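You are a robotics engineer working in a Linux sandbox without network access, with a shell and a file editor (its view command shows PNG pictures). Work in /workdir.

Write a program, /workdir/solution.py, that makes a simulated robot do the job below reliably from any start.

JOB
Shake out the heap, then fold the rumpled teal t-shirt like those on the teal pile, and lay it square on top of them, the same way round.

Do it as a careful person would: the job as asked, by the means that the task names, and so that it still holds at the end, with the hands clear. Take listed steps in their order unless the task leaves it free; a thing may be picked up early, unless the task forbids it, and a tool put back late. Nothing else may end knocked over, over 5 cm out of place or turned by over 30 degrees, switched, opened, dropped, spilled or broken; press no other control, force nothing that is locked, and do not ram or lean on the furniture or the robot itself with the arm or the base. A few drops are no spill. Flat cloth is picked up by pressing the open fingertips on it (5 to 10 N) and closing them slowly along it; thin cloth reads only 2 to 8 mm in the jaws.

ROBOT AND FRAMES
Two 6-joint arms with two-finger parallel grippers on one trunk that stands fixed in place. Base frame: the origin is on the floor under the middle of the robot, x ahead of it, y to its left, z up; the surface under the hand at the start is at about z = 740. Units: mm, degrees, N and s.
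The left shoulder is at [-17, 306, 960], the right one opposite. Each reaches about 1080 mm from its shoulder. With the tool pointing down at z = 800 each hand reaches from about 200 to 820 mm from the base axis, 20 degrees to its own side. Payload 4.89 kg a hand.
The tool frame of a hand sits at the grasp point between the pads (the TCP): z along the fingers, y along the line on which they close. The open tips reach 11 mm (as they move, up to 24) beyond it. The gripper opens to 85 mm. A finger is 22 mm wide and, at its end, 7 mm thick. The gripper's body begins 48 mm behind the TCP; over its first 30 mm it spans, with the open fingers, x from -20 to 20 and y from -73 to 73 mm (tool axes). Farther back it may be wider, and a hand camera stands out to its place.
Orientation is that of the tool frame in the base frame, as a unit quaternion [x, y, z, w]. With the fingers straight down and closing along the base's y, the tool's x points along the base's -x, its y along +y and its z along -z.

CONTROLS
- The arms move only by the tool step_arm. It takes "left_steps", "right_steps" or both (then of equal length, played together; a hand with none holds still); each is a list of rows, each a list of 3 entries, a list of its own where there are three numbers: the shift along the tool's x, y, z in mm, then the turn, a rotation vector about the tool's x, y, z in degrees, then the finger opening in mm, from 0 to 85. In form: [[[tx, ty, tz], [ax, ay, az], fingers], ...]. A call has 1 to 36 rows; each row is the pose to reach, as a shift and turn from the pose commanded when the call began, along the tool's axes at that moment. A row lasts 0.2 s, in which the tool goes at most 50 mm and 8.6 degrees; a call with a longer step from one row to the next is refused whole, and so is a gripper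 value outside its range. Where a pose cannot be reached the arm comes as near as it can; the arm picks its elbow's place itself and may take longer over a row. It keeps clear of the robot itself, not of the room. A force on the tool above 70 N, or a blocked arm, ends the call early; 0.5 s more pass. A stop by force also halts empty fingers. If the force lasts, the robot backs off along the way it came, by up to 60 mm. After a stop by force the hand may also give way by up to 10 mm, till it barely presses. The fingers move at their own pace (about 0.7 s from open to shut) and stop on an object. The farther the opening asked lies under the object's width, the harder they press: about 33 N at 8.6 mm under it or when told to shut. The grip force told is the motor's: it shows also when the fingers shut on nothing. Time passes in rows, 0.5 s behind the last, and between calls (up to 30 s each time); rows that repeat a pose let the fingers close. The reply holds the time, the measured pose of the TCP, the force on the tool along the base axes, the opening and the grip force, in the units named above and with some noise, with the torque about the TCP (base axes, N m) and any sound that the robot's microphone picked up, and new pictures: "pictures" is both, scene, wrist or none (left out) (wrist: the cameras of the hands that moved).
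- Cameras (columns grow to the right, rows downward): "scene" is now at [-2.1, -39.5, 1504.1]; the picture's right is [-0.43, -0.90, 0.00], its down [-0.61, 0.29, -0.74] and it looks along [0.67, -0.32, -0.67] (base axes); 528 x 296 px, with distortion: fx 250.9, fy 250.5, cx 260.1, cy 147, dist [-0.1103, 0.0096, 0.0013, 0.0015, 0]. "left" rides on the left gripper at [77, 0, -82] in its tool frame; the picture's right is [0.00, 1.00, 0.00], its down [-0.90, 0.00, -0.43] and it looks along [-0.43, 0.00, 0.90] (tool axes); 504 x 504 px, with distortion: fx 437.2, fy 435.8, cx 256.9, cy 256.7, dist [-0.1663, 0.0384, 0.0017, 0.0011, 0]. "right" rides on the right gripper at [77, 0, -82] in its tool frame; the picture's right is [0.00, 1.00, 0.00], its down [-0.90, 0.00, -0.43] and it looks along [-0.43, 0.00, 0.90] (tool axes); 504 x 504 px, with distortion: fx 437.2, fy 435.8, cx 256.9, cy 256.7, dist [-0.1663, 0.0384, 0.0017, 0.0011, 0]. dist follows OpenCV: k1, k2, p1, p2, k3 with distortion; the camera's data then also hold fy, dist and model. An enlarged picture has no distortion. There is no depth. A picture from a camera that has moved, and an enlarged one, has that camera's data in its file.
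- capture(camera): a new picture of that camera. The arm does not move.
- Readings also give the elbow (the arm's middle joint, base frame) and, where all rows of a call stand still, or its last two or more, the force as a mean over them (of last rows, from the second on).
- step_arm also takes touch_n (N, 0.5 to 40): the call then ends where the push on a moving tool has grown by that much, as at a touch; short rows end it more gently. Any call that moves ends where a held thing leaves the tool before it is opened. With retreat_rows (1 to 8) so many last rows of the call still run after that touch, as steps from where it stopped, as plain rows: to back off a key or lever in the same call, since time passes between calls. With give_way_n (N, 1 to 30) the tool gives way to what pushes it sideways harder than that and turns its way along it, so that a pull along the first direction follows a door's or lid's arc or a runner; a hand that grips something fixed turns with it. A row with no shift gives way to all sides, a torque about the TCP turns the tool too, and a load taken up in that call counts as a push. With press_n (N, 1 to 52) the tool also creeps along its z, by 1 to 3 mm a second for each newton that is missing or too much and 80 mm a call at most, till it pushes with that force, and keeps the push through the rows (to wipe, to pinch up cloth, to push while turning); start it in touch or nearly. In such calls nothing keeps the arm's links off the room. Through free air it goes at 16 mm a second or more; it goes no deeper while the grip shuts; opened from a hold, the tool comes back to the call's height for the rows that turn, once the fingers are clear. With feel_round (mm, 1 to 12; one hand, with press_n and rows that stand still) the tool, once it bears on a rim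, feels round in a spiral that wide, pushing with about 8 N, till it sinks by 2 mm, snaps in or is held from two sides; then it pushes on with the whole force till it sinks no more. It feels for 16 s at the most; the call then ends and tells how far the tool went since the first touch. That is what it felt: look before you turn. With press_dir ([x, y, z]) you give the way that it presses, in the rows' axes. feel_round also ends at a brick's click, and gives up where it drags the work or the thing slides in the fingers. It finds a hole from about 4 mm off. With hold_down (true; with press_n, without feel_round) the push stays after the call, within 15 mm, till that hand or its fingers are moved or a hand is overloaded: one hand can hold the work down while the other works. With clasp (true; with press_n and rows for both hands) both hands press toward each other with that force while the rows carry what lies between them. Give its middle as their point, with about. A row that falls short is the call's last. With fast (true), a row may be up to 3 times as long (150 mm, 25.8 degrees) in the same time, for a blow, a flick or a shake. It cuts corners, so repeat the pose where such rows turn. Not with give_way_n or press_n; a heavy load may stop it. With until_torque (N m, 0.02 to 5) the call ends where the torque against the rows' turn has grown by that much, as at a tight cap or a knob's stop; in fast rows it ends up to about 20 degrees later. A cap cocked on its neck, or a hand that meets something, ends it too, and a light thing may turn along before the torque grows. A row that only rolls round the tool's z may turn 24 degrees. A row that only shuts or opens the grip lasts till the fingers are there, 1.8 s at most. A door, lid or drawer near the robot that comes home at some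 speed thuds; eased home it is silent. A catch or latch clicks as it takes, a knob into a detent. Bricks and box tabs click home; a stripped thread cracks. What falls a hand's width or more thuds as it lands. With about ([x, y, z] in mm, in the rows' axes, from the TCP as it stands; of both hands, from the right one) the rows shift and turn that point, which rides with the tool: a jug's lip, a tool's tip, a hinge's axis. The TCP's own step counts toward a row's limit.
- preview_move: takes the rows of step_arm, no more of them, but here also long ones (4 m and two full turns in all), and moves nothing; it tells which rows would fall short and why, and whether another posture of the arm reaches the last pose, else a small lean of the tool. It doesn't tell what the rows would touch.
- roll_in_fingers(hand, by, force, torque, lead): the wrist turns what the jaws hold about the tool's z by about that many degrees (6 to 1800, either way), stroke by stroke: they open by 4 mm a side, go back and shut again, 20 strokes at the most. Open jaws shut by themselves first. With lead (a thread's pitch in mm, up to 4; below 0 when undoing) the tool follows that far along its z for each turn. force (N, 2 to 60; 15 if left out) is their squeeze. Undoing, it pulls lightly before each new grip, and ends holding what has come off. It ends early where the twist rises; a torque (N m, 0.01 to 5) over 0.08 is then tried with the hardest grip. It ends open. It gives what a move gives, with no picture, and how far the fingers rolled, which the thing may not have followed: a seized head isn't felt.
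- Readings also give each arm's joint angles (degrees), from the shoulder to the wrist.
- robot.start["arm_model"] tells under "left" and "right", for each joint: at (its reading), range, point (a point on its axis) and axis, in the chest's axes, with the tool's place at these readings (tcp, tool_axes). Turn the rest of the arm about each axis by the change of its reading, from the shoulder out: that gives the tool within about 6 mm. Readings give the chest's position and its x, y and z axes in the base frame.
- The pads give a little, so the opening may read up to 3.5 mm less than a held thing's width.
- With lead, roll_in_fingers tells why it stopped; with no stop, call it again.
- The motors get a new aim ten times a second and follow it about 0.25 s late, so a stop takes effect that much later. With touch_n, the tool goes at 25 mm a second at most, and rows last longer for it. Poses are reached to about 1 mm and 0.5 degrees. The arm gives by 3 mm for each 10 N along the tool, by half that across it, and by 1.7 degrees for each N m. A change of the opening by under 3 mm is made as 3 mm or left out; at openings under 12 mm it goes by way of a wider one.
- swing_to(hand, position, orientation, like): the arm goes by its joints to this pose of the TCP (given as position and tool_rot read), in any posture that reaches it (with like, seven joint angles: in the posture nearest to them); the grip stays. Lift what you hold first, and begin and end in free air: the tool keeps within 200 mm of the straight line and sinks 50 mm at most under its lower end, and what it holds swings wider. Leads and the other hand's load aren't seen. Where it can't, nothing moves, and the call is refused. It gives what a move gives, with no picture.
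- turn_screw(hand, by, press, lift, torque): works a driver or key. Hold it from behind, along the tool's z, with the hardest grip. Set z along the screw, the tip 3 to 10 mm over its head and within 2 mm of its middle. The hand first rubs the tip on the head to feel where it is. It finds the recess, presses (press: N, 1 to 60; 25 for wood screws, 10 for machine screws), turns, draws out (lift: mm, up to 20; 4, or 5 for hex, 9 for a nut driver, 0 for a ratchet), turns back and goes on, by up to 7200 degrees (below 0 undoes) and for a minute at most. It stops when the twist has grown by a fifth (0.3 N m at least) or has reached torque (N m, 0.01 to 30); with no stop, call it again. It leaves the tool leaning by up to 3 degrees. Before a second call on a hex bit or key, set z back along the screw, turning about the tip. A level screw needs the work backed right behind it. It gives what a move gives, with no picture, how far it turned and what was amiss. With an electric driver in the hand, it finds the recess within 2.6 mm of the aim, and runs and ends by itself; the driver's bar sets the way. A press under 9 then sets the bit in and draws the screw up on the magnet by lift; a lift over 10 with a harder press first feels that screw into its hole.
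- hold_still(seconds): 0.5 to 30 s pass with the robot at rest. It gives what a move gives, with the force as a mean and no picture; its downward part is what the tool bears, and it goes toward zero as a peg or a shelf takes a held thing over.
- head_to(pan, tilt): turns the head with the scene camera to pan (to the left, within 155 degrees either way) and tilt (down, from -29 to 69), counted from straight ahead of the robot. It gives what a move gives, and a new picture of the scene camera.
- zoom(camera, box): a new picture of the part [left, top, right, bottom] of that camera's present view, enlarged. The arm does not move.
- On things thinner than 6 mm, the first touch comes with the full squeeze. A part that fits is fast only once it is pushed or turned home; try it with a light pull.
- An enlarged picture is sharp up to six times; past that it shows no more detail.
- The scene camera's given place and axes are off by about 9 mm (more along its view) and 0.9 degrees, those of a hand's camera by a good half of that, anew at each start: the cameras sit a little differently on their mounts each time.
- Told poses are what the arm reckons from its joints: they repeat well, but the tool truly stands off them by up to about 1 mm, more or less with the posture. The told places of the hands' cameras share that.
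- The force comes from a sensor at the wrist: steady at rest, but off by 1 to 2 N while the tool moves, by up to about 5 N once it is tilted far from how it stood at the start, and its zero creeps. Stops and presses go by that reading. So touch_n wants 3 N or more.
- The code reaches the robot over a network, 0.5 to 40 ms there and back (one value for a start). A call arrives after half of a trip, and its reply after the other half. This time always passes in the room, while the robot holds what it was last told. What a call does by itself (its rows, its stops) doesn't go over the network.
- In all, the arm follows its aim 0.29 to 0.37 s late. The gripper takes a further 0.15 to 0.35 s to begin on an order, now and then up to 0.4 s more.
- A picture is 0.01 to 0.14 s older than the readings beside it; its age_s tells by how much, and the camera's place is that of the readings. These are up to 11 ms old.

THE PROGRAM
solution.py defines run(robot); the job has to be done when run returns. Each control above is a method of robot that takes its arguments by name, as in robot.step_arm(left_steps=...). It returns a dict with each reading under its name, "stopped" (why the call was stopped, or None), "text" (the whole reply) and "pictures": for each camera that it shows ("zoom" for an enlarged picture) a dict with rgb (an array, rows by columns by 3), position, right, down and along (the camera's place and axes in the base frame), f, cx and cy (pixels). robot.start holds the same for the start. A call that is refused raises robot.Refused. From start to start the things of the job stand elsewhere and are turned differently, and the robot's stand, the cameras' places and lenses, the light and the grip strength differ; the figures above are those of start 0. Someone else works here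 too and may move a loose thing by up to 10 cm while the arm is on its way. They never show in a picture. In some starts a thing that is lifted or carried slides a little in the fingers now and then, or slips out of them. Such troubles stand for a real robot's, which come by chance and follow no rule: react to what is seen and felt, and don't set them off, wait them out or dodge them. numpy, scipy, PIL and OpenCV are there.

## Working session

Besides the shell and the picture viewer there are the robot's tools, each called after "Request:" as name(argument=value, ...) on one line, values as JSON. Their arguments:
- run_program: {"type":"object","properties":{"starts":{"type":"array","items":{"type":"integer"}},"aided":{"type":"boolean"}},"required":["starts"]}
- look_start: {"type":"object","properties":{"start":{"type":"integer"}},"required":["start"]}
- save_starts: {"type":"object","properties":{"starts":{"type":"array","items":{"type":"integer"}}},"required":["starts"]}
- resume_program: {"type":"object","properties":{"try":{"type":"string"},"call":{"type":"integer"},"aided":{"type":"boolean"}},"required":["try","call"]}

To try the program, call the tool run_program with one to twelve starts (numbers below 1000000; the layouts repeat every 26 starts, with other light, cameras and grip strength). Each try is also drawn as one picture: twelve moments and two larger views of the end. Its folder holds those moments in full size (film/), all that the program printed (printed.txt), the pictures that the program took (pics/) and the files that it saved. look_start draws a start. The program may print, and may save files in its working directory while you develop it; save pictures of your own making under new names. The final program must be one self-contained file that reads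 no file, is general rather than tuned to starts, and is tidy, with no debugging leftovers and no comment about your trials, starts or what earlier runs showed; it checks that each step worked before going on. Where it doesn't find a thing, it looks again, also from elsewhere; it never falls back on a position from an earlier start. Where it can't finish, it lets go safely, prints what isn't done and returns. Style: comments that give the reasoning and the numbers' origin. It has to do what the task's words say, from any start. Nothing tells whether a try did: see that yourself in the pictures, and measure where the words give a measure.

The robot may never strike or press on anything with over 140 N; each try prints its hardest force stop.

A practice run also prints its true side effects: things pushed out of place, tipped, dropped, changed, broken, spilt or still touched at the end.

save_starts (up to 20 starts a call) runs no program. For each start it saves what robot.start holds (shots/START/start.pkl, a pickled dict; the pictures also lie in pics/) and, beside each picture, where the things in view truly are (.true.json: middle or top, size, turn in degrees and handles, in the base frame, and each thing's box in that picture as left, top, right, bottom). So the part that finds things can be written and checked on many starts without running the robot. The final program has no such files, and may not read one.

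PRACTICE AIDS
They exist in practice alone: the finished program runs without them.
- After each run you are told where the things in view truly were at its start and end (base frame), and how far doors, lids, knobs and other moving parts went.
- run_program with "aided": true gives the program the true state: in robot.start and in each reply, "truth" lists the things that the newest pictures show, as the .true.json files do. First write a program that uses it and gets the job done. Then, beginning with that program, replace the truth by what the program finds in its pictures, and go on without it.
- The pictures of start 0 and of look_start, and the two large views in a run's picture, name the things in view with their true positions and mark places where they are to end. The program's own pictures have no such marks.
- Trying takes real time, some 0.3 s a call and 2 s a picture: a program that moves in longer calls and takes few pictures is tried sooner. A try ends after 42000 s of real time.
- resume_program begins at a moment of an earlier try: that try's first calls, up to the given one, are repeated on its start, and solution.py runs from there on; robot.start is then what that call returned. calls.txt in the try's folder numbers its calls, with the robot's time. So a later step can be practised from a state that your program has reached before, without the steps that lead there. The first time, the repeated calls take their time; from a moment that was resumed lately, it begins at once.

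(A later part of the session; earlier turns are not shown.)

```bash
cd /workdir; cat dev/p3_job.py
```

```text
# ------------------------------------------------------------------------------------ the job

SURVEY_HEIGHT = 350.0                    # of the tips: the cameras are then 430 up and together see the whole shirt
HOVER = 75.0                             # of the tips, for a close look before a pinch
PINCH_FORCE = 6.0                        # within the 5 to 10 N that flat cloth asks for
TWO_PLIES = 1.8                          # the jaws read more than this when they hold front and back
# A pinch gathers the cloth between the open fingertips. It has to take every ply that lies there,
# so the opening grows with their number; a wider one than needed leaves a pucker.
CORNER_JAW, SIDE_JAW, HEM_JAW, STRIP_JAW = 24.0, 30.0, 36.0, 56.0
CORNER_INSET = 13.0                      # from a right-angled corner: both open fingertips stand on cloth

# Ways of both hands along the lane, as (x, height). The cloth trails behind them.
SHAKE_AT = (560, 440)                    # the shirt, 428 long, hangs clear of the table
LAY_AWAY = ((450, 400), (470, 320), (760, 40), (800, 8))     # from the cuffs, 330 above the hem
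LAY_BY_COLLAR = ((310, 445), (330, 400), (670, 40), (715, 8))
# From the hem: a first, low pass spreads the sleeves; in the second the collar just leaves the table and unfolds.
LAY_TOWARD = ((730, 290), (560, 290), (350, 30), (650, 260), (745, 425), (745, 385), (640, 335), (360, 30), (310, 5))

# Far off points that tell the way to a corner of the shirt once it is laid down.
HUNG_LOWEST = (-3000, 0)                 # toward the robot
CUFFS_ASIDE = ((550, 3000), (550, -3000))                    # after hanging from the collar

# By one hand, as (x, height, from the lane toward that hand): a diagonal of the shirt is 515 long.
TRAIL = ((330, 520, -100), (345, 430, -90), (700, 40, 130), (760, 8, 160))

# Lifting a side: (inward, up) at the top. Side and sleeve, 150 mm, must hang free; for the second
# side no more than the strip's width may leave the table, or the first would fall open.
FIRST_LIFT, SECOND_LIFT = (175, 200), (152, 168)
# How far inside the pile's edge a fold is pinched: it is round, and so lies a little farther out.
# The first fold also rolls outward while the second is made.
FIRST_INSET, SECOND_INSET = 6.0, 2.0
FROM_HEM, FROM_SHOULDER, FLARE, STRETCH = 16.0, 26.0, 0.0, 0.0
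STRIP_SPREAD = 54.0                      # of the pinches from the strip's middle: amid the flaps, the wrists just clear
TOE_IN = 12.0                            # fingers that point inward keep the hanging flaps from swinging out
# Drawing the hanging strip onto the pile, as (way still to go, height) in parts of its hanging length.
# Its ends first dip behind the pile, whose edge bends them the right way; a deep dip would drag the pile.
DRAW = ((1.3, 0.9), (1.0, 0.75), (0.74, 0.59), (0.44, 0.39), (0.15, 0.19))
PACKET = 30.0                            # thickness of the shirt when folded
TOLERANCE = 22.0                         # the job's 25 mm, less what a picture may be off
STRIP_TOLERANCE = 18.0                   # for its width and its collar's place; the last fold may add to either
STICKING_OUT = 15.0                      # as the job has it
ROUNDS = 32                              # of looking and doing; the job takes seven if nothing goes wrong


class Job:
    def __init__(self, robot):
        self.robot = robot
        self.arms = Arms(robot)
        self.mount = {hand: np.zeros(6) for hand in HANDS}
        self.clear_rows = {hand: 295 for hand in HANDS}
        self.fingertips = {}
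        self.pile = None                 # an Oblong
        self.pile_top = None
        self.lane = None                 # y of the middle of the shirt when laid out
        self.tried = []                  # the names of the steps begun so far
        self.shaken = False
        self.aims = None                 # two points toward which the best corners to take next lie
        self.missed = []                 # the places of corners that were tried since the shirt was last lifted
        self.near_pile = False           # the shirt was last held over the pile
        self.on_pile = False

    # ---- looking

    def hand_camera(self, hand):
        return Camera(self.arms.reply['pictures'][hand], self.mount[hand], self.clear_rows[hand])

    def pile_block(self, margin):
        """The corners of the pile, widened by a margin."""
        pile = self.pile
        return np.array([[*pile.frame.at(s * (pile.length / 2 + margin), w * (pile.width / 2 + margin)), z]
                         for s in (-1, 1) for w in (-1, 1) for z in (TABLE, self.pile_top + 3)])

    @staticmethod
    def over(xy, yaw, ahead, z):
        """The pose at height z from which xy lies so far ahead of the camera, which rides 77 mm behind the tips."""
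        return Pose([*(xy - (ahead - 77) * unit(yaw)), z], yaw, jaw=CORNER_JAW)

    def stand_clear(self, hands=HANDS):
        """Hands open, high and to the sides, where neither arm hides the table from the head."""
        poses = {'left': Pose([450, 300, 1050], 0, jaw=85), 'right': Pose([450, -400, 1100], 0, jaw=85)}
        self.arms.move({hand: poses[hand] for hand in hands})

    def from_head(self, z, hide=None, wanted=lambda shape: True):
        """Teal shapes on the table as the head sees them: straight ahead, else to either side."""
        self.stand_clear()
        for pan in (0, -35, 35):
            self.robot.head_to(pan=pan, tilt=50)
            pic = self.robot.zoom(camera='scene', box=[70, 50, 470, 275])['pictures']['zoom']
            area = (TABLE_AREA[0], TABLE_AREA[1] + 100, *TABLE_AREA[2:])
            found = [shape for shape in shapes([Camera(pic)], area, z, hide) if wanted(shape)]
            if found:
                return found
        return []

    def calibrate_hands(self):
        """A first guess at how each hand camera sits, from where it sees the open fingertips."""
        for x in (450, 520, 600):        # they show best before the bare table
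            self.arms.move({'left': Pose([x, 250, 1020], 0, jaw=85), 'right': Pose([x, -560, 1020], 0, jaw=85)}, look=True)
            for hand in set(HANDS) - set(self.fingertips):
                found = see_fingertips(self.arms.reply['pictures'][hand])
                fit = found and least_squares(mount_misfit, np.zeros(6), args=(found[0],))
                if fit and fit.cost < 15:
                    self.fingertips[hand], self.clear_rows[hand] = found
                    self.mount[hand] = fit.x
            if len(self.fingertips) == 2:
                break

    def find_pile(self):
        """Finds the pile from the head, then measures it with the right hand's camera.

        Its print, seen from several sides, also gives its height and the last of the cameras' errors.
        """
        rough_top = TABLE + 45           # a board and two folded shirts; only a first guess
        printed = self.from_head(rough_top, wanted=lambda shape: len(shape.print) > 300)
        if not printed:
            raise Setback('the pile is not in sight')
        # Should the loose shirt show its print too, the pile is the more compact of the two.
        mark = max(printed, key=lambda shape: shape.area / len(shape.outline) ** 2).print.mean(axis=0)
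        views = []
        for hand, yaw, ahead, height in (('right', 0, 115, 300), ('right', 90, 60, 300), ('right', 90, 170, 300), ('left', -65, 150, 235)):
            pose = self.over(mark, yaw, ahead, rough_top + height)
            if hand == 'left':
                self.arms.move({'right': Pose([430, -680, 1050], 60, jaw=CORNER_JAW), 'left': Pose([420, 50, 1020], yaw, jaw=CORNER_JAW)})
            if in_reach(hand, pose):
                self.arms.move({hand: pose}, look=True)
                views.append((hand, self.arms.reply['pictures'][hand]))
        self.arms.move({'left': Pose([450, 100, 1000], -45, jaw=CORNER_JAW)})
        self.pile_top = self.calibrate(views, mark, rough_top)
        self.pile = self.measure_pile([Camera(pic, self.mount[hand], self.clear_rows[hand]) for hand, pic in views if hand == 'right'], mark)
        # The right sleeve is to lie 20 mm clear of the pile, the left hand to keep off the wall.
        self.lane = float(np.clip(self.pile_block(20)[:, 1].max() + CUFF_SPAN / 2, 100, 160))

    def calibrate(self, views, mark, z):
        """Fits both mounts and the print's place to all views of the print; returns its height."""
        cams = [Camera(pic, self.mount[hand], self.clear_rows[hand]) for hand, pic in views]
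        x, y = mark.astype(int)
        patch = tealness(top_view(cams[:1], (x - 45, x + 46, y - 45, y + 46), z)[0])
        sights = []
        for cam, (hand, pic) in zip(cams, views):
            match = cv2.matchTemplate(tealness(top_view([cam], (x - 75, x + 76, y - 75, y + 76), z)[0]), patch, cv2.TM_CCOEFF_NORMED)
            _, quality, _, shift = cv2.minMaxLoc(cv2.resize(match, None, fx=5, fy=5, interpolation=cv2.INTER_CUBIC))
            if quality > 0.6:
                q = (np.r_[(np.array(shift) - 2) / 5 - 30 + [x, y], z] - cam.place) @ cam.axes
                sights.append((hand, pic, q[:2] / q[2]))
        if len(sights) < 3:
            raise Setback('the print on the pile could not be followed from view to view')

        def misfit(v):
            mounts = dict(zip(HANDS, v[:12].reshape(2, 6)))
            parts = [mount_misfit(mounts[h], self.fingertips[h]) if h in self.fingertips else mounts[h] / MOUNT_PLAY for h in HANDS]
            for hand, pic, slopes in sights:
                cam = Camera(pic, mounts[hand])
                q = (v[12:] - cam.place) @ cam.axes
                parts.append((q[:2] / q[2] - slopes) / PIXEL)
            return np.concatenate(parts)

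        fit = least_squares(misfit, np.r_[self.mount['left'], self.mount['right'], x, y, z])
        if fit.cost > 40:                # some 13 terms are spare, so an honest fit leaves about 7
            raise Setback('the views of the pile disagree')
        self.mount = dict(zip(HANDS, fit.x[:12].reshape(2, 6)))
        return fit.x[14]

    def measure_pile(self, cams, near):
        """The pile's outline, which its rounded edges put some 8 mm under its top."""
        found = [s for s in shapes(cams, around(near, 220), self.pile_top - 8) if s.whole and len(s.print) > 300]
        if not found:
            raise Setback('the pile is not wholly in view')
        shape = min(found, key=lambda s: np.linalg.norm(s.middle - near))
        box = cv2.boxPoints(cv2.minAreaRect(shape.outline.astype(np.float32)))
        pile = Oblong(shape, max(box[1] - box[0], box[2] - box[1], key=np.linalg.norm).astype(float))
        if pile.overhang > 25:
            raise Setback('something lies against the pile')
        # The print is on the chest, some 25 mm off the middle and away from the collar.
        return Oblong(shape, -pile.frame.along) if pile.frame.of(shape.print)[:, 0].mean() > 0 else pile

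    def look_down_on_pile(self):
        """The right hand's camera plumb over the pile, where the height of an edge hardly shifts it."""
        frame = self.pile.frame
        view = Pose([*frame.at(0, 44), self.pile_top + 330], bearing(frame.across), -16 * frame.across, CORNER_JAW)
        self.arms.move({'left': Pose([450, 130, 1000], -70, jaw=CORNER_JAW), 'right': reaching('right', view)}, look=True)
        return self.hand_camera('right')

    def survey(self, xy, z=3):
        """The shirt about xy, each half seen from above by one hand; z is the height of its edges."""
        for _ in range(2):
            xy = np.clip(xy, [400, -150], [650, 220])        # where both hands get above it
            self.arms.move({hand: reaching(hand, self.over(xy, -90 * SIDE[hand], 240, TABLE + SURVEY_HEIGHT)) for hand in HANDS}, look=True)
            found = shapes([self.hand_camera(hand) for hand in HANDS], around(xy, 340), TABLE + z, self.pile_block(8))
            if not found:
                raise Setback('the shirt is not where it was laid')
            if found[0].whole:
                break
            xy = (found[0].outline.min(axis=0) + found[0].outline.max(axis=0)) / 2
        return found[0]

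    def find_shirt(self):
        """The loose shirt wherever it lies: first from the head, then from above."""
        found = self.from_head(TABLE + 25, self.pile_block(25))
        if not found:
            self.on_pile = self.near_pile            # the one place where it can't be told from the other shirts
            raise Setback('the shirt is not in sight')
        xy = found[0].middle
        if xy[1] > -170:
            return self.survey(xy)
        # The left hand doesn't reach so far; meanwhile it comes as near as it may.
        view = reaching('right', self.over(xy, 0, 105, TABLE + 345))
        self.arms.move({'right': view, 'left': Pose([480, max(60, xy[1] + 330), 950], -55, jaw=CORNER_JAW)}, look=True)
        found = shapes([self.hand_camera('right')], around(xy, 330), TABLE + 3, self.pile_block(8))
        if not found:
            raise Setback('the shirt is not where the head saw it')
        return found[0]

    # ---- taking hold and letting go

    @staticmethod
    def pinch_pose(hand, xy, yaws, jaw):
        """The pose that sets both fingertips down at xy, leaning no more than the arm's reach asks; or None."""
        yaws = [heading(hand, xy) + wrap(yaw - heading(hand, xy)) for yaw in yaws]
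        for tilt in range(0, 37, 4):
            for yaw in yaws:
                for lean in (tilt, -tilt):
                    # A leaning finger, 22 mm wide, stands on the edge that is nearer the wrist.
                    pose = Pose([*(xy + np.clip(lean / 2, -5, 5) * unit(yaw)), TABLE + 11 * np.sin(np.radians(tilt))],
                                yaw, lean * unit(yaw), jaw)
                    if in_reach(hand, pose) and in_reach(hand, pose.raised(HOVER)):
                        return pose
        return None

    def corner_pose(self, hand, corner):
        inward = corner['inward']
        return self.pinch_pose(hand, corner['place'] + CORNER_INSET * unit(inward), (inward, inward + 180), CORNER_JAW)

    def take_corners(self, corners):
        """Pinches up a corner of the heap with each hand given, after a close look at it."""
        poses = {hand: self.corner_pose(hand, corner) for hand, corner in corners.items()}
        self.missed += [corner['place'] for corner in corners.values()]
        self.arms.move({hand: [pose.raised(130), pose.raised(HOVER)] for hand, pose in poses.items()}, look=True)   # over the heap
        for hand, corner in corners.items():
            place = corner['place']
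            seen = shapes([self.hand_camera(hand)], around(place, 70), TABLE + 3, self.pile_block(8), least=400)
            near = [c['place'] - place for shape in seen for c in shape.corners(150)
                    if np.linalg.norm(c['place'] - place) < 22 and abs(wrap(c['inward'] - corner['inward'])) < 50]
            if near:
                poses[hand] = poses[hand].but(xy=poses[hand].tip[:2] + min(near, key=np.linalg.norm))
< truncated lines 247-356 >
...rpest corner and draws the shirt out along the lane."""
        for corner in sorted(shape.corners(175), key=lambda corner: corner['angle'] + 30 * self.misses(corner)):
            hand = 'left' if corner['place'][1] > 0 else 'right'
            if self.corner_pose(hand, corner):
                self.stand_clear()
                self.take_corners({hand: corner})
                self.trail(hand)
                return self.find_shirt()
        raise Setback('no corner of the shirt is in reach')

    def shake_and_lay(self, span, way):
        """Two quick beats at the shaking place, then down onto the table by that way."""
        x, z = SHAKE_AT
        beats = [self.pair(x + dx, z + dz, span, 90) for dx, dz in ((0, 0), (-55, 35), (45, -35), (-55, 35), (45, -35), (0, 0), (0, 0))]
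        self.arms.play({hand: [beat[hand] for beat in beats] for hand in HANDS}, fast=True)
        self.check_hold(HANDS)
        self.shaken, self.near_pile = True, False
        self.follow([self.pair(x, z, span, 90) for x, z in way])
        self.let_go(HANDS, CORNER_JAW)
        return self.survey([way[-1][0] - 190, self.lane])

    def shake_out(self, shape, corners=None):
        """Lifts the shirt by two corners, pulls it taut between them, shakes it and lays it down."""
        arms = self.arms
        if not corners or not all(self.corner_pose(hand, corner) for hand, corner in corners.items()):
            corners = self.choose_corners(shape)
        if not corners:
            return self.draw_out(shape)
        self.take_corners(corners)
        span = min(arms.span(), CUFF_SPAN)
        # Up and a little toward the lane, which eases the left arm at the end of its reach.
        rise = {hand: pose.but(xy=pose.tip[:2] + 75 * unit(bearing([400, self.lane] - pose.tip[:2])), z=TABLE + 130) for hand, pose in arms.pose.items()}
        self.follow([rise, self.pair(*SHAKE_AT, span, 90)])
        for _ in range(3):               # apart till the cloth pulls; a fold that slips open can feel like that too
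            self.follow([self.pair(*SHAKE_AT, CUFF_SPAN + 30, 90)], stride=10, touch_n=3)
            if not arms.reply['stopped'] or arms.reply['right_ft_force'][1] - arms.reply['left_ft_force'][1] > 3:
                break
        span = arms.span() - (14 if arms.reply['stopped'] else 0)        # a stop comes 0.25 s late, at 50 mm a second
        shape = self.shake_and_lay(span, LAY_AWAY)
        # What hangs lowest is always a cuff or a hem corner. Should another shake be needed, it takes
        # that and the corner that hung lowest before; so the corners change, and no twist builds up.
        keep = min(HANDS, key=lambda hand: corners[hand]['place'][0])
        self.aims = self.pair(*LAY_AWAY[-1], span)[keep].tip[:2], HUNG_LOWEST
        return shape

    def shake_by_collar(self, shape, frame):
        """Undoes a fold that has gone wrong: just beside the collar the hands hold no flap."""
        w = COLLAR_TIPS / 2 + 4
        self.take(shape, {hand: self.pinch_pose(hand, frame.at(-24, SIDE[hand] * w), [bearing(frame.along) - 90 * SIDE[hand]], CORNER_JAW)
                          for hand in HANDS}, 5, firm=True)
        span = self.arms.span()
        self.follow([self.pair(*SHAKE_AT, span, 90)])
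        shape = self.shake_and_lay(span, LAY_BY_COLLAR)
        self.aims = CUFFS_ASIDE
        return shape

    def lay_out(self, shape, hem):
        """Lifts the shirt by its hem and lays it down toward the robot, face up."""
        ends = np.array([corner['place'] for corner in hem])
        frame = Frame(ends.mean(axis=0), leftward(ends[1] - ends[0]))
        # The face comes up if the left hand takes the corner that is left when the face is seen.
        if len(shape.print) > 1000:
            facing = 1
        elif frame.of(shape.outline)[:, 0].max() > SHIRT_LENGTH - 40:
            facing = -1
        else:                            # the collar may lie over the print: no telling yet
            facing = 1 if abs(bearing(frame.along)) < 90 else -1
        if abs(bearing(facing * frame.along)) > 115:
            # The arms can't cross. Shaken by one side, the shirt comes to lie across, and then they need not.
            cuff = min(shape.corners(140), key=lambda corner: frame.of(corner['place']) @ [-0.3, 1])
            return self.shake_out(shape, {'left': cuff, 'right': min(hem, key=lambda corner: frame.of(corner['place'])[1])})
        w = np.linalg.norm(ends[1] - ends[0]) / 2 - HEM_JAW              # a pinch at the very corner tucks it in
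        self.take(shape, {hand: self.pinch_pose(hand, frame.at(17, facing * SIDE[hand] * w), [bearing(facing * frame.along)], HEM_JAW)
                          for hand in HANDS}, 3)
        self.follow([self.pair(x, z, self.arms.span()) for x, z in LAY_TOWARD])
        self.let_go(HANDS, HEM_JAW)
        return self.survey([500, self.lane])

    # ---- folding

    def fold_side(self, shirt, side):
        """Turns one side under: the hands take the line of the fold at the hem and at the shoulder."""
        frame, first = shirt.frame, shirt.reach[-side] > OPEN_SIDE
        w = side * (self.pile.width / 2 - (FIRST_INSET if first else SECOND_INSET))
        near, far = HANDS[::side]        # each arm keeps to its own side of the other
        spots = {near: frame.at(shirt.end(-1, w) + FROM_HEM, w + side * FLARE), far: frame.at(shirt.end(1, w) - FROM_SHOULDER, w)}
        self.take(shirt.shape, {hand: self.pinch_pose(hand, xy, [bearing(frame.along)], SIDE_JAW) for hand, xy in spots.items()}, 3)
        start = dict(self.arms.pose)
        inward, (across, up) = -side * frame.across, FIRST_LIFT if first else SECOND_LIFT

        def at(way, height):
            return {hand: reaching(hand, pose.but(xy=pose.tip[:2] + way * across * inward + (1 if hand == far else -1) * STRETCH / 2 * frame.along, z=TABLE + max(height * up, 7)))
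                    for hand, pose in start.items()}

        # Inward as much as up, so that the rest of the shirt is not pulled along.
        self.follow([at(0.5, 0.5), at(1, 1)], stride=40)
        # Down till the sleeve touches, then back at a slope that lays it flat.
        self.follow([at(0.97, 0.77), at(0.45, 0.35), at(0, 0)], stride=25)
        self.sweep_off(-35 * inward, 20)
        return self.survey(frame.at(shirt.length / 2, 15 * side * first), 6 if first else 10)

    def on_pile_at(self, s, height, spread, toe=0.0, jaw=0.0):
        """Both hands side by side over the pile, their cameras outward, their fingers pointing inward by toe."""
        frame = self.pile.frame
        return {hand: reaching(hand, Pose([*frame.at(s, SIDE[hand] * spread), self.pile_top + height], bearing(frame.along) - 90 * SIDE[hand],
                                          -SIDE[hand] * toe * frame.across, jaw)) for hand in HANDS}

    def put_on_pile(self, strip):
        """Makes the last fold in the air and draws the shirt onto the pile, fold first."""
        try:                             # someone may have moved the pile meanwhile
            self.pile = self.measure_pile([self.look_down_on_pile()], self.pile.frame.origin)
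        except Setback:
            self.find_pile()
        frame, length = strip.frame, self.pile.length
        poses = {hand: Pose([*frame.at(strip.length / 2 - length, SIDE[hand] * STRIP_SPREAD), TABLE], bearing(frame.along) - 90 * SIDE[hand], jaw=STRIP_JAW)
                 for hand in HANDS}
        self.arms.move({hand: pose.but(xy=pose.tip[:2] + 40 * SIDE[hand] * frame.across, z=TABLE + 200) for hand, pose in poses.items()})
        self.take(strip.shape, poses, 8, firm=True)
        start = dict(self.arms.pose)
        spread, hang = self.arms.span() / 2, length - STRIP_JAW / 2      # the pinch has gathered the rest
        # Up and toward the collar, which stays where it is while the hem half swings in under.
        lifted = {hand: pose.but(xy=pose.tip[:2] + 0.7 * hang * frame.along, z=TABLE + hang, lean=-SIDE[hand] * TOE_IN * frame.across)
                  for hand, pose in start.items()}
        self.follow([lifted, {hand: pose.raised(25) for hand, pose in lifted.items()}])
        self.near_pile = True
        end = length / 2 - hang - 3      # the rounded fold ends short of where it is let go
        stages = [self.on_pile_at(end + way * hang, height * hang, spread, TOE_IN) for way, height in DRAW]
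        self.follow(stages[:1])
        self.follow(stages[1:] + [self.on_pile_at(end, PACKET, spread)], stride=30)
        self.on_pile = True
        self.sweep_off(-25 * self.pile.frame.along, 30)

    # ---- checking the result

    def look_at_stack(self):
        """The outline of the pile with the shirt on it, whose edges are some 8 mm under the shirt's top."""
        found = shapes([self.look_down_on_pile()], around(self.pile.frame.origin, 220), self.pile_top + PACKET - 8)
        if not found:
            raise Setback('the pile is not in view')
        return min(found, key=lambda shape: np.linalg.norm(shape.middle - self.pile.frame.origin))

    def excess(self, stack):
        """How far the stack stands out beyond the pile: rows (fold, right) and (collar, left)."""
        now, then = self.pile.frame.of(stack.outline), self.pile.frame.of(self.pile.shape.outline)
        return np.array([then.min(axis=0) - now.min(axis=0), now.max(axis=0) - then.max(axis=0)])

    def square_up(self, stack):
        """Nudges in the shoulders, which widen in the air. A push of over 25 mm would raise a crease."""
        p = self.pile.frame.of(stack.outline)
        stages = [{}, {}, {}, {}, {}, {}]
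        for hand in HANDS:
            s, w = p[np.argmax(SIDE[hand] * p[:, 1])] * [1, SIDE[hand]]
            # The fingers are 22 mm wide; most of a push springs back.
            push = np.clip(2.5 * (w - self.pile.width / 2 - 4), -5, 25)
            for stage, (beside, height) in zip(stages, ((35, 150), (35, 14), (15, 14), (11 - push, 14), (35, 14), (35, 150))):
                stage[hand] = self.on_pile_at(np.clip(s, -70, 65), height, w + beside, 20, 30)[hand]
        self.arms.move({hand: [stage[hand] for stage in stages] for hand in HANDS})

    def inspect(self):
        """Squares the shirt up if it needs that; returns what is still amiss, or None."""
        stack = self.look_at_stack()
        sides = self.excess(stack)[:, 1]
        if max(sides.sum() - 4, sides.max()) > 13 and sides.max() < 32:  # a nudge gains some 8 mm
            self.square_up(stack)
            stack = self.look_at_stack()
        excess, frame = self.excess(stack), self.pile.frame
        if not stack.whole or np.abs(excess).max() > TOLERANCE:
            return 'the shirt lies off the edges of the pile'
        if np.abs(excess.sum(axis=0)).max() > TOLERANCE:
            return 'the shirt is not the size of the others'
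        if Oblong(stack, frame.along).overhang > STICKING_OUT:
            return 'something sticks out'
        if abs(frame.of(collar_of(stack, frame))[1]) > TOLERANCE or len(stack.print) < 1000:
            return 'the collar does not show in the middle'
        return None

    def take_off_pile(self):
        """Takes the shirt by its fold back to the lane, and lays it there as it lay on the pile."""
        length = self.pile.length
        s = STRIP_JAW / 2 - length / 2 + 8           # both fingertips over the pile's top, where they can't grip it
        self.arms.move(self.on_pile_at(s, 150, STRIP_SPREAD + 40, jaw=STRIP_JAW))
        self.on_pile = False
        self.pinch(self.on_pile_at(s, 0, STRIP_SPREAD, jaw=STRIP_JAW - 10), PACKET, least=0.5, firm=False)
        span = self.arms.span()
        self.follow([self.on_pile_at(s + 0.6 * length, length + 20, span / 2)]
                    + [self.pair(x, z, span, 90) for x, z in ((650, length + 40), (650, length - 40), (440, 40), (420, PACKET - 6))])
        self.let_go(HANDS, 40)
        self.near_pile = False
        return self.survey([510, self.lane], 15)

    # ---- the whole job

    def choose_step(self, shape):
        """The step that the shirt needs next, and what that step works from."""
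        if not self.shaken:
            return self.shake_out, shape

        def fresh(step, times):          # a step that has not helped so many times in a row makes way for another
            return self.tried[-times:] != [step.__name__] * times

        shirt = Spread(shape)
        # Beyond these bounds a hand would not reach the hem or the far shoulder, or a sleeve would meet the pile.
        if shirt.straight and 240 < shirt.frame.origin[0] < 340 and abs(shape.middle[1] - self.lane) < 70:
            strip = Oblong(shape, shirt.frame.along)
            spare = strip.width - self.pile.width
            narrow = spare < -STRIP_TOLERANCE
            if max(shirt.reach.values()) > OPEN_SIDE or spare > STRIP_TOLERANCE or (strip.overhang > STICKING_OUT and not narrow):
                if fresh(self.fold_side, 4):
                    return self.fold_side, shirt, max((1, -1), key=lambda side: min(shirt.reach[side], OPEN_SIDE))
            elif not narrow and abs(strip.frame.of(shirt.frame.at(shirt.length, 0))[1]) < STRIP_TOLERANCE and fresh(self.put_on_pile, 3):
                return self.put_on_pile, strip
        hem, collar = find_hem(shape), find_collar(shape)
        if hem and fresh(self.lay_out, 3):
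            return self.lay_out, shape, hem
        if collar and 'shake_by_collar' not in self.tried[-3:]:
            return self.shake_by_collar, shape, collar
        return (self.shake_out if fresh(self.shake_out, 5) else self.draw_out), shape

    def do(self):
        """Returns None when the job is done, else what is amiss."""
        shape, amiss, redone = None, 'the shirt is not folded', 0
        for _ in range(ROUNDS):
            try:
                if self.pile is None:
                    self.calibrate_hands()
                    self.find_pile()
                elif not self.on_pile:
                    step, *arguments = self.choose_step(shape or self.find_shirt())
                    self.tried.append(step.__name__)
                    shape = step(*arguments)
                else:
                    amiss = self.inspect()
                    if amiss is None or redone == 2:
                        break
                    print('Again, since %s.' % amiss)
                    redone, amiss = redone + 1, 'the shirt is not on the pile'
                    shape = self.take_off_pile()
            except (Setback, self.robot.Refused) as setback:
                print('Setback: %s.' % setback)
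                shape = None
                self.settle()
        self.settle()
        return amiss

    def settle(self):
        """Gets the hands empty and clear, whatever has happened."""
        for gently in (True, True, False):
            try:
                return self.put_down(gently)
            except (Setback, self.robot.Refused) as setback:
                print('Setback while letting go: %s.' % setback)
```

```bash
cd /workdir; sed -n 244,360p dev/p3_job.py; cat dev/p4_run.py; cat dev/p9_probe.py; cat /tmp/cases.py; cat dev/p7_piles.py
```

```text
                    if np.linalg.norm(c['place'] - place) < 22 and abs(wrap(c['inward'] - corner['inward'])) < 50]
            if near:
                poses[hand] = poses[hand].but(xy=poses[hand].tip[:2] + min(near, key=np.linalg.norm))
            elif not any(np.linalg.norm(shape.outline - place, axis=1).min() < 8 for shape in seen):
                raise Setback('the heap has moved')
        self.pinch(poses, 2, least=0.5, firm=True)

    def take(self, shape, poses, thickness, firm=False):
        """Pinches a flat shape at these poses, put right by a close look."""
        if None in poses.values():
            raise Setback('the shirt lies out of reach')
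        self.arms.move({hand: pose.raised(HOVER) for hand, pose in poses.items()}, look=True)
        for hand, pose in poses.items():
            shift, wrong = shift_of(shape, self.hand_camera(hand), pose.tip[:2], TABLE + thickness, self.pile_block(8))
            if wrong > 0.16 or np.abs(shift).max() > 17:     # the height of a fold alone spoils less than half as much
                raise Setback('the shirt has moved')
            poses[hand] = pose.but(xy=pose.tip[:2] + shift)
        self.pinch(poses, thickness, TWO_PLIES, firm)

    def pinch(self, poses, thickness, least, firm):
        """Sets the open fingertips on cloth of that thickness, presses, and shuts them along it.

        A hand whose jaws then read less than least tries again with a wider opening.
        """
        arms, todo = self.arms, dict(poses)
        for attempt in range(3):
            arms.move({hand: [pose.raised(thickness + 14), pose.raised(thickness + 1)] for hand, pose in todo.items()})
            arms.play({hand: [arms.pose[hand]] * 3 + [arms.pose[hand].but(jaw=0)] for hand in todo}, press_n=PINCH_FORCE)
            for _ in range(2 if firm else 0):        # jaws that stalled on the soft ridge bite once more
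                slack = [hand for hand in todo if arms.reply[hand + '_grasp_force'] < 10]
                if slack:
                    arms.play({hand: [arms.pose[hand].but(jaw=jaw) for jaw in (max(8, arms.opening(hand) + 3.5), 0)] for hand in slack})
            todo = {hand: pose.but(jaw=pose.jaw + 6) for hand, pose in todo.items() if arms.opening(hand) < least}
            if not todo or attempt == 2 or (attempt and all(arms.holds(hand) for hand in todo)):
                break
            self.let_go(todo, max(pose.jaw for pose in todo.values()))
        self.check_hold(poses)
        self.aims, self.missed = None, []

    def check_hold(self, hands):
        for hand in hands:
            if not self.arms.holds(hand):
                raise Setback('the %s hand holds no cloth' % hand)

    def follow(self, stages, **options):
        """Carries the cloth through these stages, each a pose for every hand that holds it."""
        self.arms.move({hand: [stage[hand] for stage in stages] for hand in stages[0]}, **options)
        self.check_hold(stages[0])

    def let_go(self, hands, jaw):
        """Opens, gives the fingers two rows to do so, and lifts them out."""
        opened = {hand: self.arms.pose[hand].but(jaw=jaw) for hand in hands}
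        self.arms.move({hand: [pose, pose.raised(15), pose.raised(60)] for hand, pose in opened.items()})

    def sweep_off(self, way, jaw):
        """Opens and leaves by way, toward the fold, so that the trailing finger tips the pinched ridge over."""
        paths = {}
        for hand in HANDS:
            pose = self.arms.pose[hand].but(jaw=jaw)
            beyond = pose.but(xy=pose.tip[:2] + way)
            paths[hand] = [pose, pose.raised(2), pose.raised(4), reaching(hand, beyond.raised(6)), reaching(hand, beyond.raised(60))]
        self.arms.move(paths, stride=25)

    def pair(self, x, z, span, yaw=0):
        """Both hands span apart across the lane, their cameras turned outward by yaw."""
        lean = (np.clip((x - 740) / 5, 0, 15), 0)            # keeps the wrists off the back wall
        return {hand: reaching(hand, Pose([x, self.lane + SIDE[hand] * span / 2, TABLE + z], -yaw * SIDE[hand], lean)) for hand in HANDS}

    def trail(self, hand):
        """Lifts the shirt clear by one hand and lays it down drawn out, so that a corner lies at its far end."""
        stages = [reaching(hand, self.arms.pose[hand].but(z=TABLE + 400))] + [self.pair(x, z, 2 * y, 45)[hand] for x, z, y in TRAIL]
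        self.follow([{hand: pose} for pose in stages])
        self.let_go([hand], CORNER_JAW)
        self.aims, self.near_pile = (stages[-1].tip[:2], HUNG_LOWEST), False

    def put_down(self, gently):
        """Empties the hands and lifts them. If gently, cloth that is in the air is laid down first."""
        arms = self.arms
        keep = [hand for hand in HANDS if gently and arms.holds(hand) and arms.pose[hand].tip[2] > TABLE + 40][:1]
        free = {hand: pose.but(jaw=40) for hand, pose in arms.pose.items() if hand not in keep}
        arms.move({hand: [pose] * 3 + [reaching(hand, pose.but(z=max(pose.tip[2], TABLE + 220)))] for hand, pose in free.items()})
        self.stand_clear(free)
        if keep:
            self.trail(keep[0])
            self.stand_clear()

    # ---- shaking out

    def misses(self, corner):
        return sum(np.linalg.norm(corner['place'] - place) < 25 for place in self.missed)

    def choose_corners(self, shape):
        """Two sharp corners that the hands reach, or None: toward the aims, else on opposite sides.

        Sharp ones are cuffs or hem corners rather than the round ends of folds.
        """
        def worth(pair):                 # in mm
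            a, b = (corner['place'] for corner in pair)
            flaws = sum(4 * max(0, corner['tip'] - 124) + 60 * self.misses(corner) for corner in pair)
            if self.aims is None:
                return np.linalg.norm(a - b) + abs(wrap(pair[0]['inward'] - pair[1]['inward'])) / 2 - flaws
            return -2 * min(np.linalg.norm(np.subtract(way, self.aims), axis=1).sum() for way in ((a, b), (b, a))) - flaws

        corners = shape.corners(130 if self.aims is None else 150)       # a corner that was let go may have curled
        pairs = [(a, b) for a in corners for b in corners
                 if a['place'][1] >= b['place'][1] and np.linalg.norm(a['place'] - b['place']) > 130]
        for pair in sorted(pairs, key=worth, reverse=True)[:3]:
            if all(map(self.corner_pose, HANDS, pair)):
                return dict(zip(HANDS, pair))
        return None

    def draw_out(self, shape):
        """Where two hands find no hold, one takes the sharpest corner and draws the shirt out along the lane."""
        for corner in sorted(shape.corners(175), key=lambda corner: corner['angle'] + 30 * self.misses(corner)):
            hand = 'left' if corner['place'][1] > 0 else 'right'
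            if self.corner_pose(hand, corner):
                self.stand_clear()


def run(robot):
    amiss = Job(robot).do()
    print('Not done: %s.' % amiss if amiss else 'The shirt lies folded on the pile.')

import types
def run(robot):
    for t in robot.start['truth']:
        if t['name'] == 'teal t-shirt':
            k = int(np.argmin(np.linalg.norm(np.array(HEAPS) - t['centre'][:2], axis=1)))
    job = Job(robot); arms = job.arms
    job.stand_clear()
    def go(tag, paths, **kw):
        paths = {h: p if isinstance(p, list) else [p] for h, p in paths.items()}
        try: arms.move(paths, **kw); bad = ''
        except Setback as e: bad = ' SHORT ' + arms.reply['text'][:330].replace('\n', ' ')
        off = [np.round(arms.measured(h, paths[h][-1].yaw, 0).tip - paths[h][-1].tip).astype(int).tolist() for h in HANDS]
        print('  ', tag, off, 'lean', [np.round(paths[h][-1].lean).astype(int).tolist() for h in HANDS], bad)
        if bad: print('     joints', arms.reply['left_joint angles'], arms.reply['right_joint angles'])
    for n, spread in CASES[k]:
        x, y, a = PILES[n]; print('pile', n, PILES[n], 'spread', spread)
        job.pile = types.SimpleNamespace(frame=Frame([x - 3, y - 2], unit(a)), length=226, width=183); job.pile_top = 776
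        hang = 226 - 28; end = 113 - hang - 3
        stages = [job.on_pile_at(end + way * hang, height * hang, spread, TOE_IN) for way, height in DRAW] + [job.on_pile_at(end, PACKET + 8, spread)]
        go('start', stages[0]); go('draw', {h: [s[h] for s in stages[1:]] for h in HANDS})
        P = {h: arms.pose[h].but(jaw=30) for h in HANDS}; B = {h: P[h].but(xy=P[h].tip[:2] - 25 * job.pile.frame.along) for h in HANDS}
        go('beyond', {h: [P[h], P[h].raised(4), reaching(h, B[h].raised(6))] for h in HANDS}, stride=25)
        go('up', {h: reaching(h, B[h].raised(60)) for h in HANDS}, stride=25)
        go('back', job.on_pile_at(100, 200, spread + 30))
    for _ in range(40): print(' ' * 100)
CASES = {0: [(7, 54)], 1: [(7, 57)], 2: [(7, 60)], 3: [(25, 54)], 4: [(25, 57)], 5: [(25, 60)], 6: [(17, 54)], 8: [(8, 54)], 9: [(12, 54)], 10: [(22, 54)], 11: [(4, 54)], 13: [(18, 54)]}
PILES = [[401.0, -273.0, 5.0], [423.0, -274.0, -20.0], [413.0, -309.0, 7.0], [427.0, -343.0, 3.0], [397.0, -330.0, 0.0], [417.0, -354.0, -10.0], [417.0, -271.0, 22.0], [372.0, -327.0, -6.0], [403.0, -367.0, -14.0], [412.0, -303.0, -8.0], [431.0, -284.0, 6.0], [436.0, -293.0, 6.0], [405.0, -360.0, -22.0], [458.0, -242.0, 2.0], [397.0, -297.0, 7.0], [401.0, -288.0, 4.0], [406.0, -270.0, 5.0], [387.0, -320.0, -14.0], [401.0, -341.0, -15.0], [413.0, -359.0, -5.0], [425.0, -297.0, -15.0], [411.0, -257.0, 17.0], [419.0, -339.0, 18.0], [429.0, -313.0, -4.0], [419.0, -280.0, -12.0], [393.0, -358.0, 17.0]]
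```

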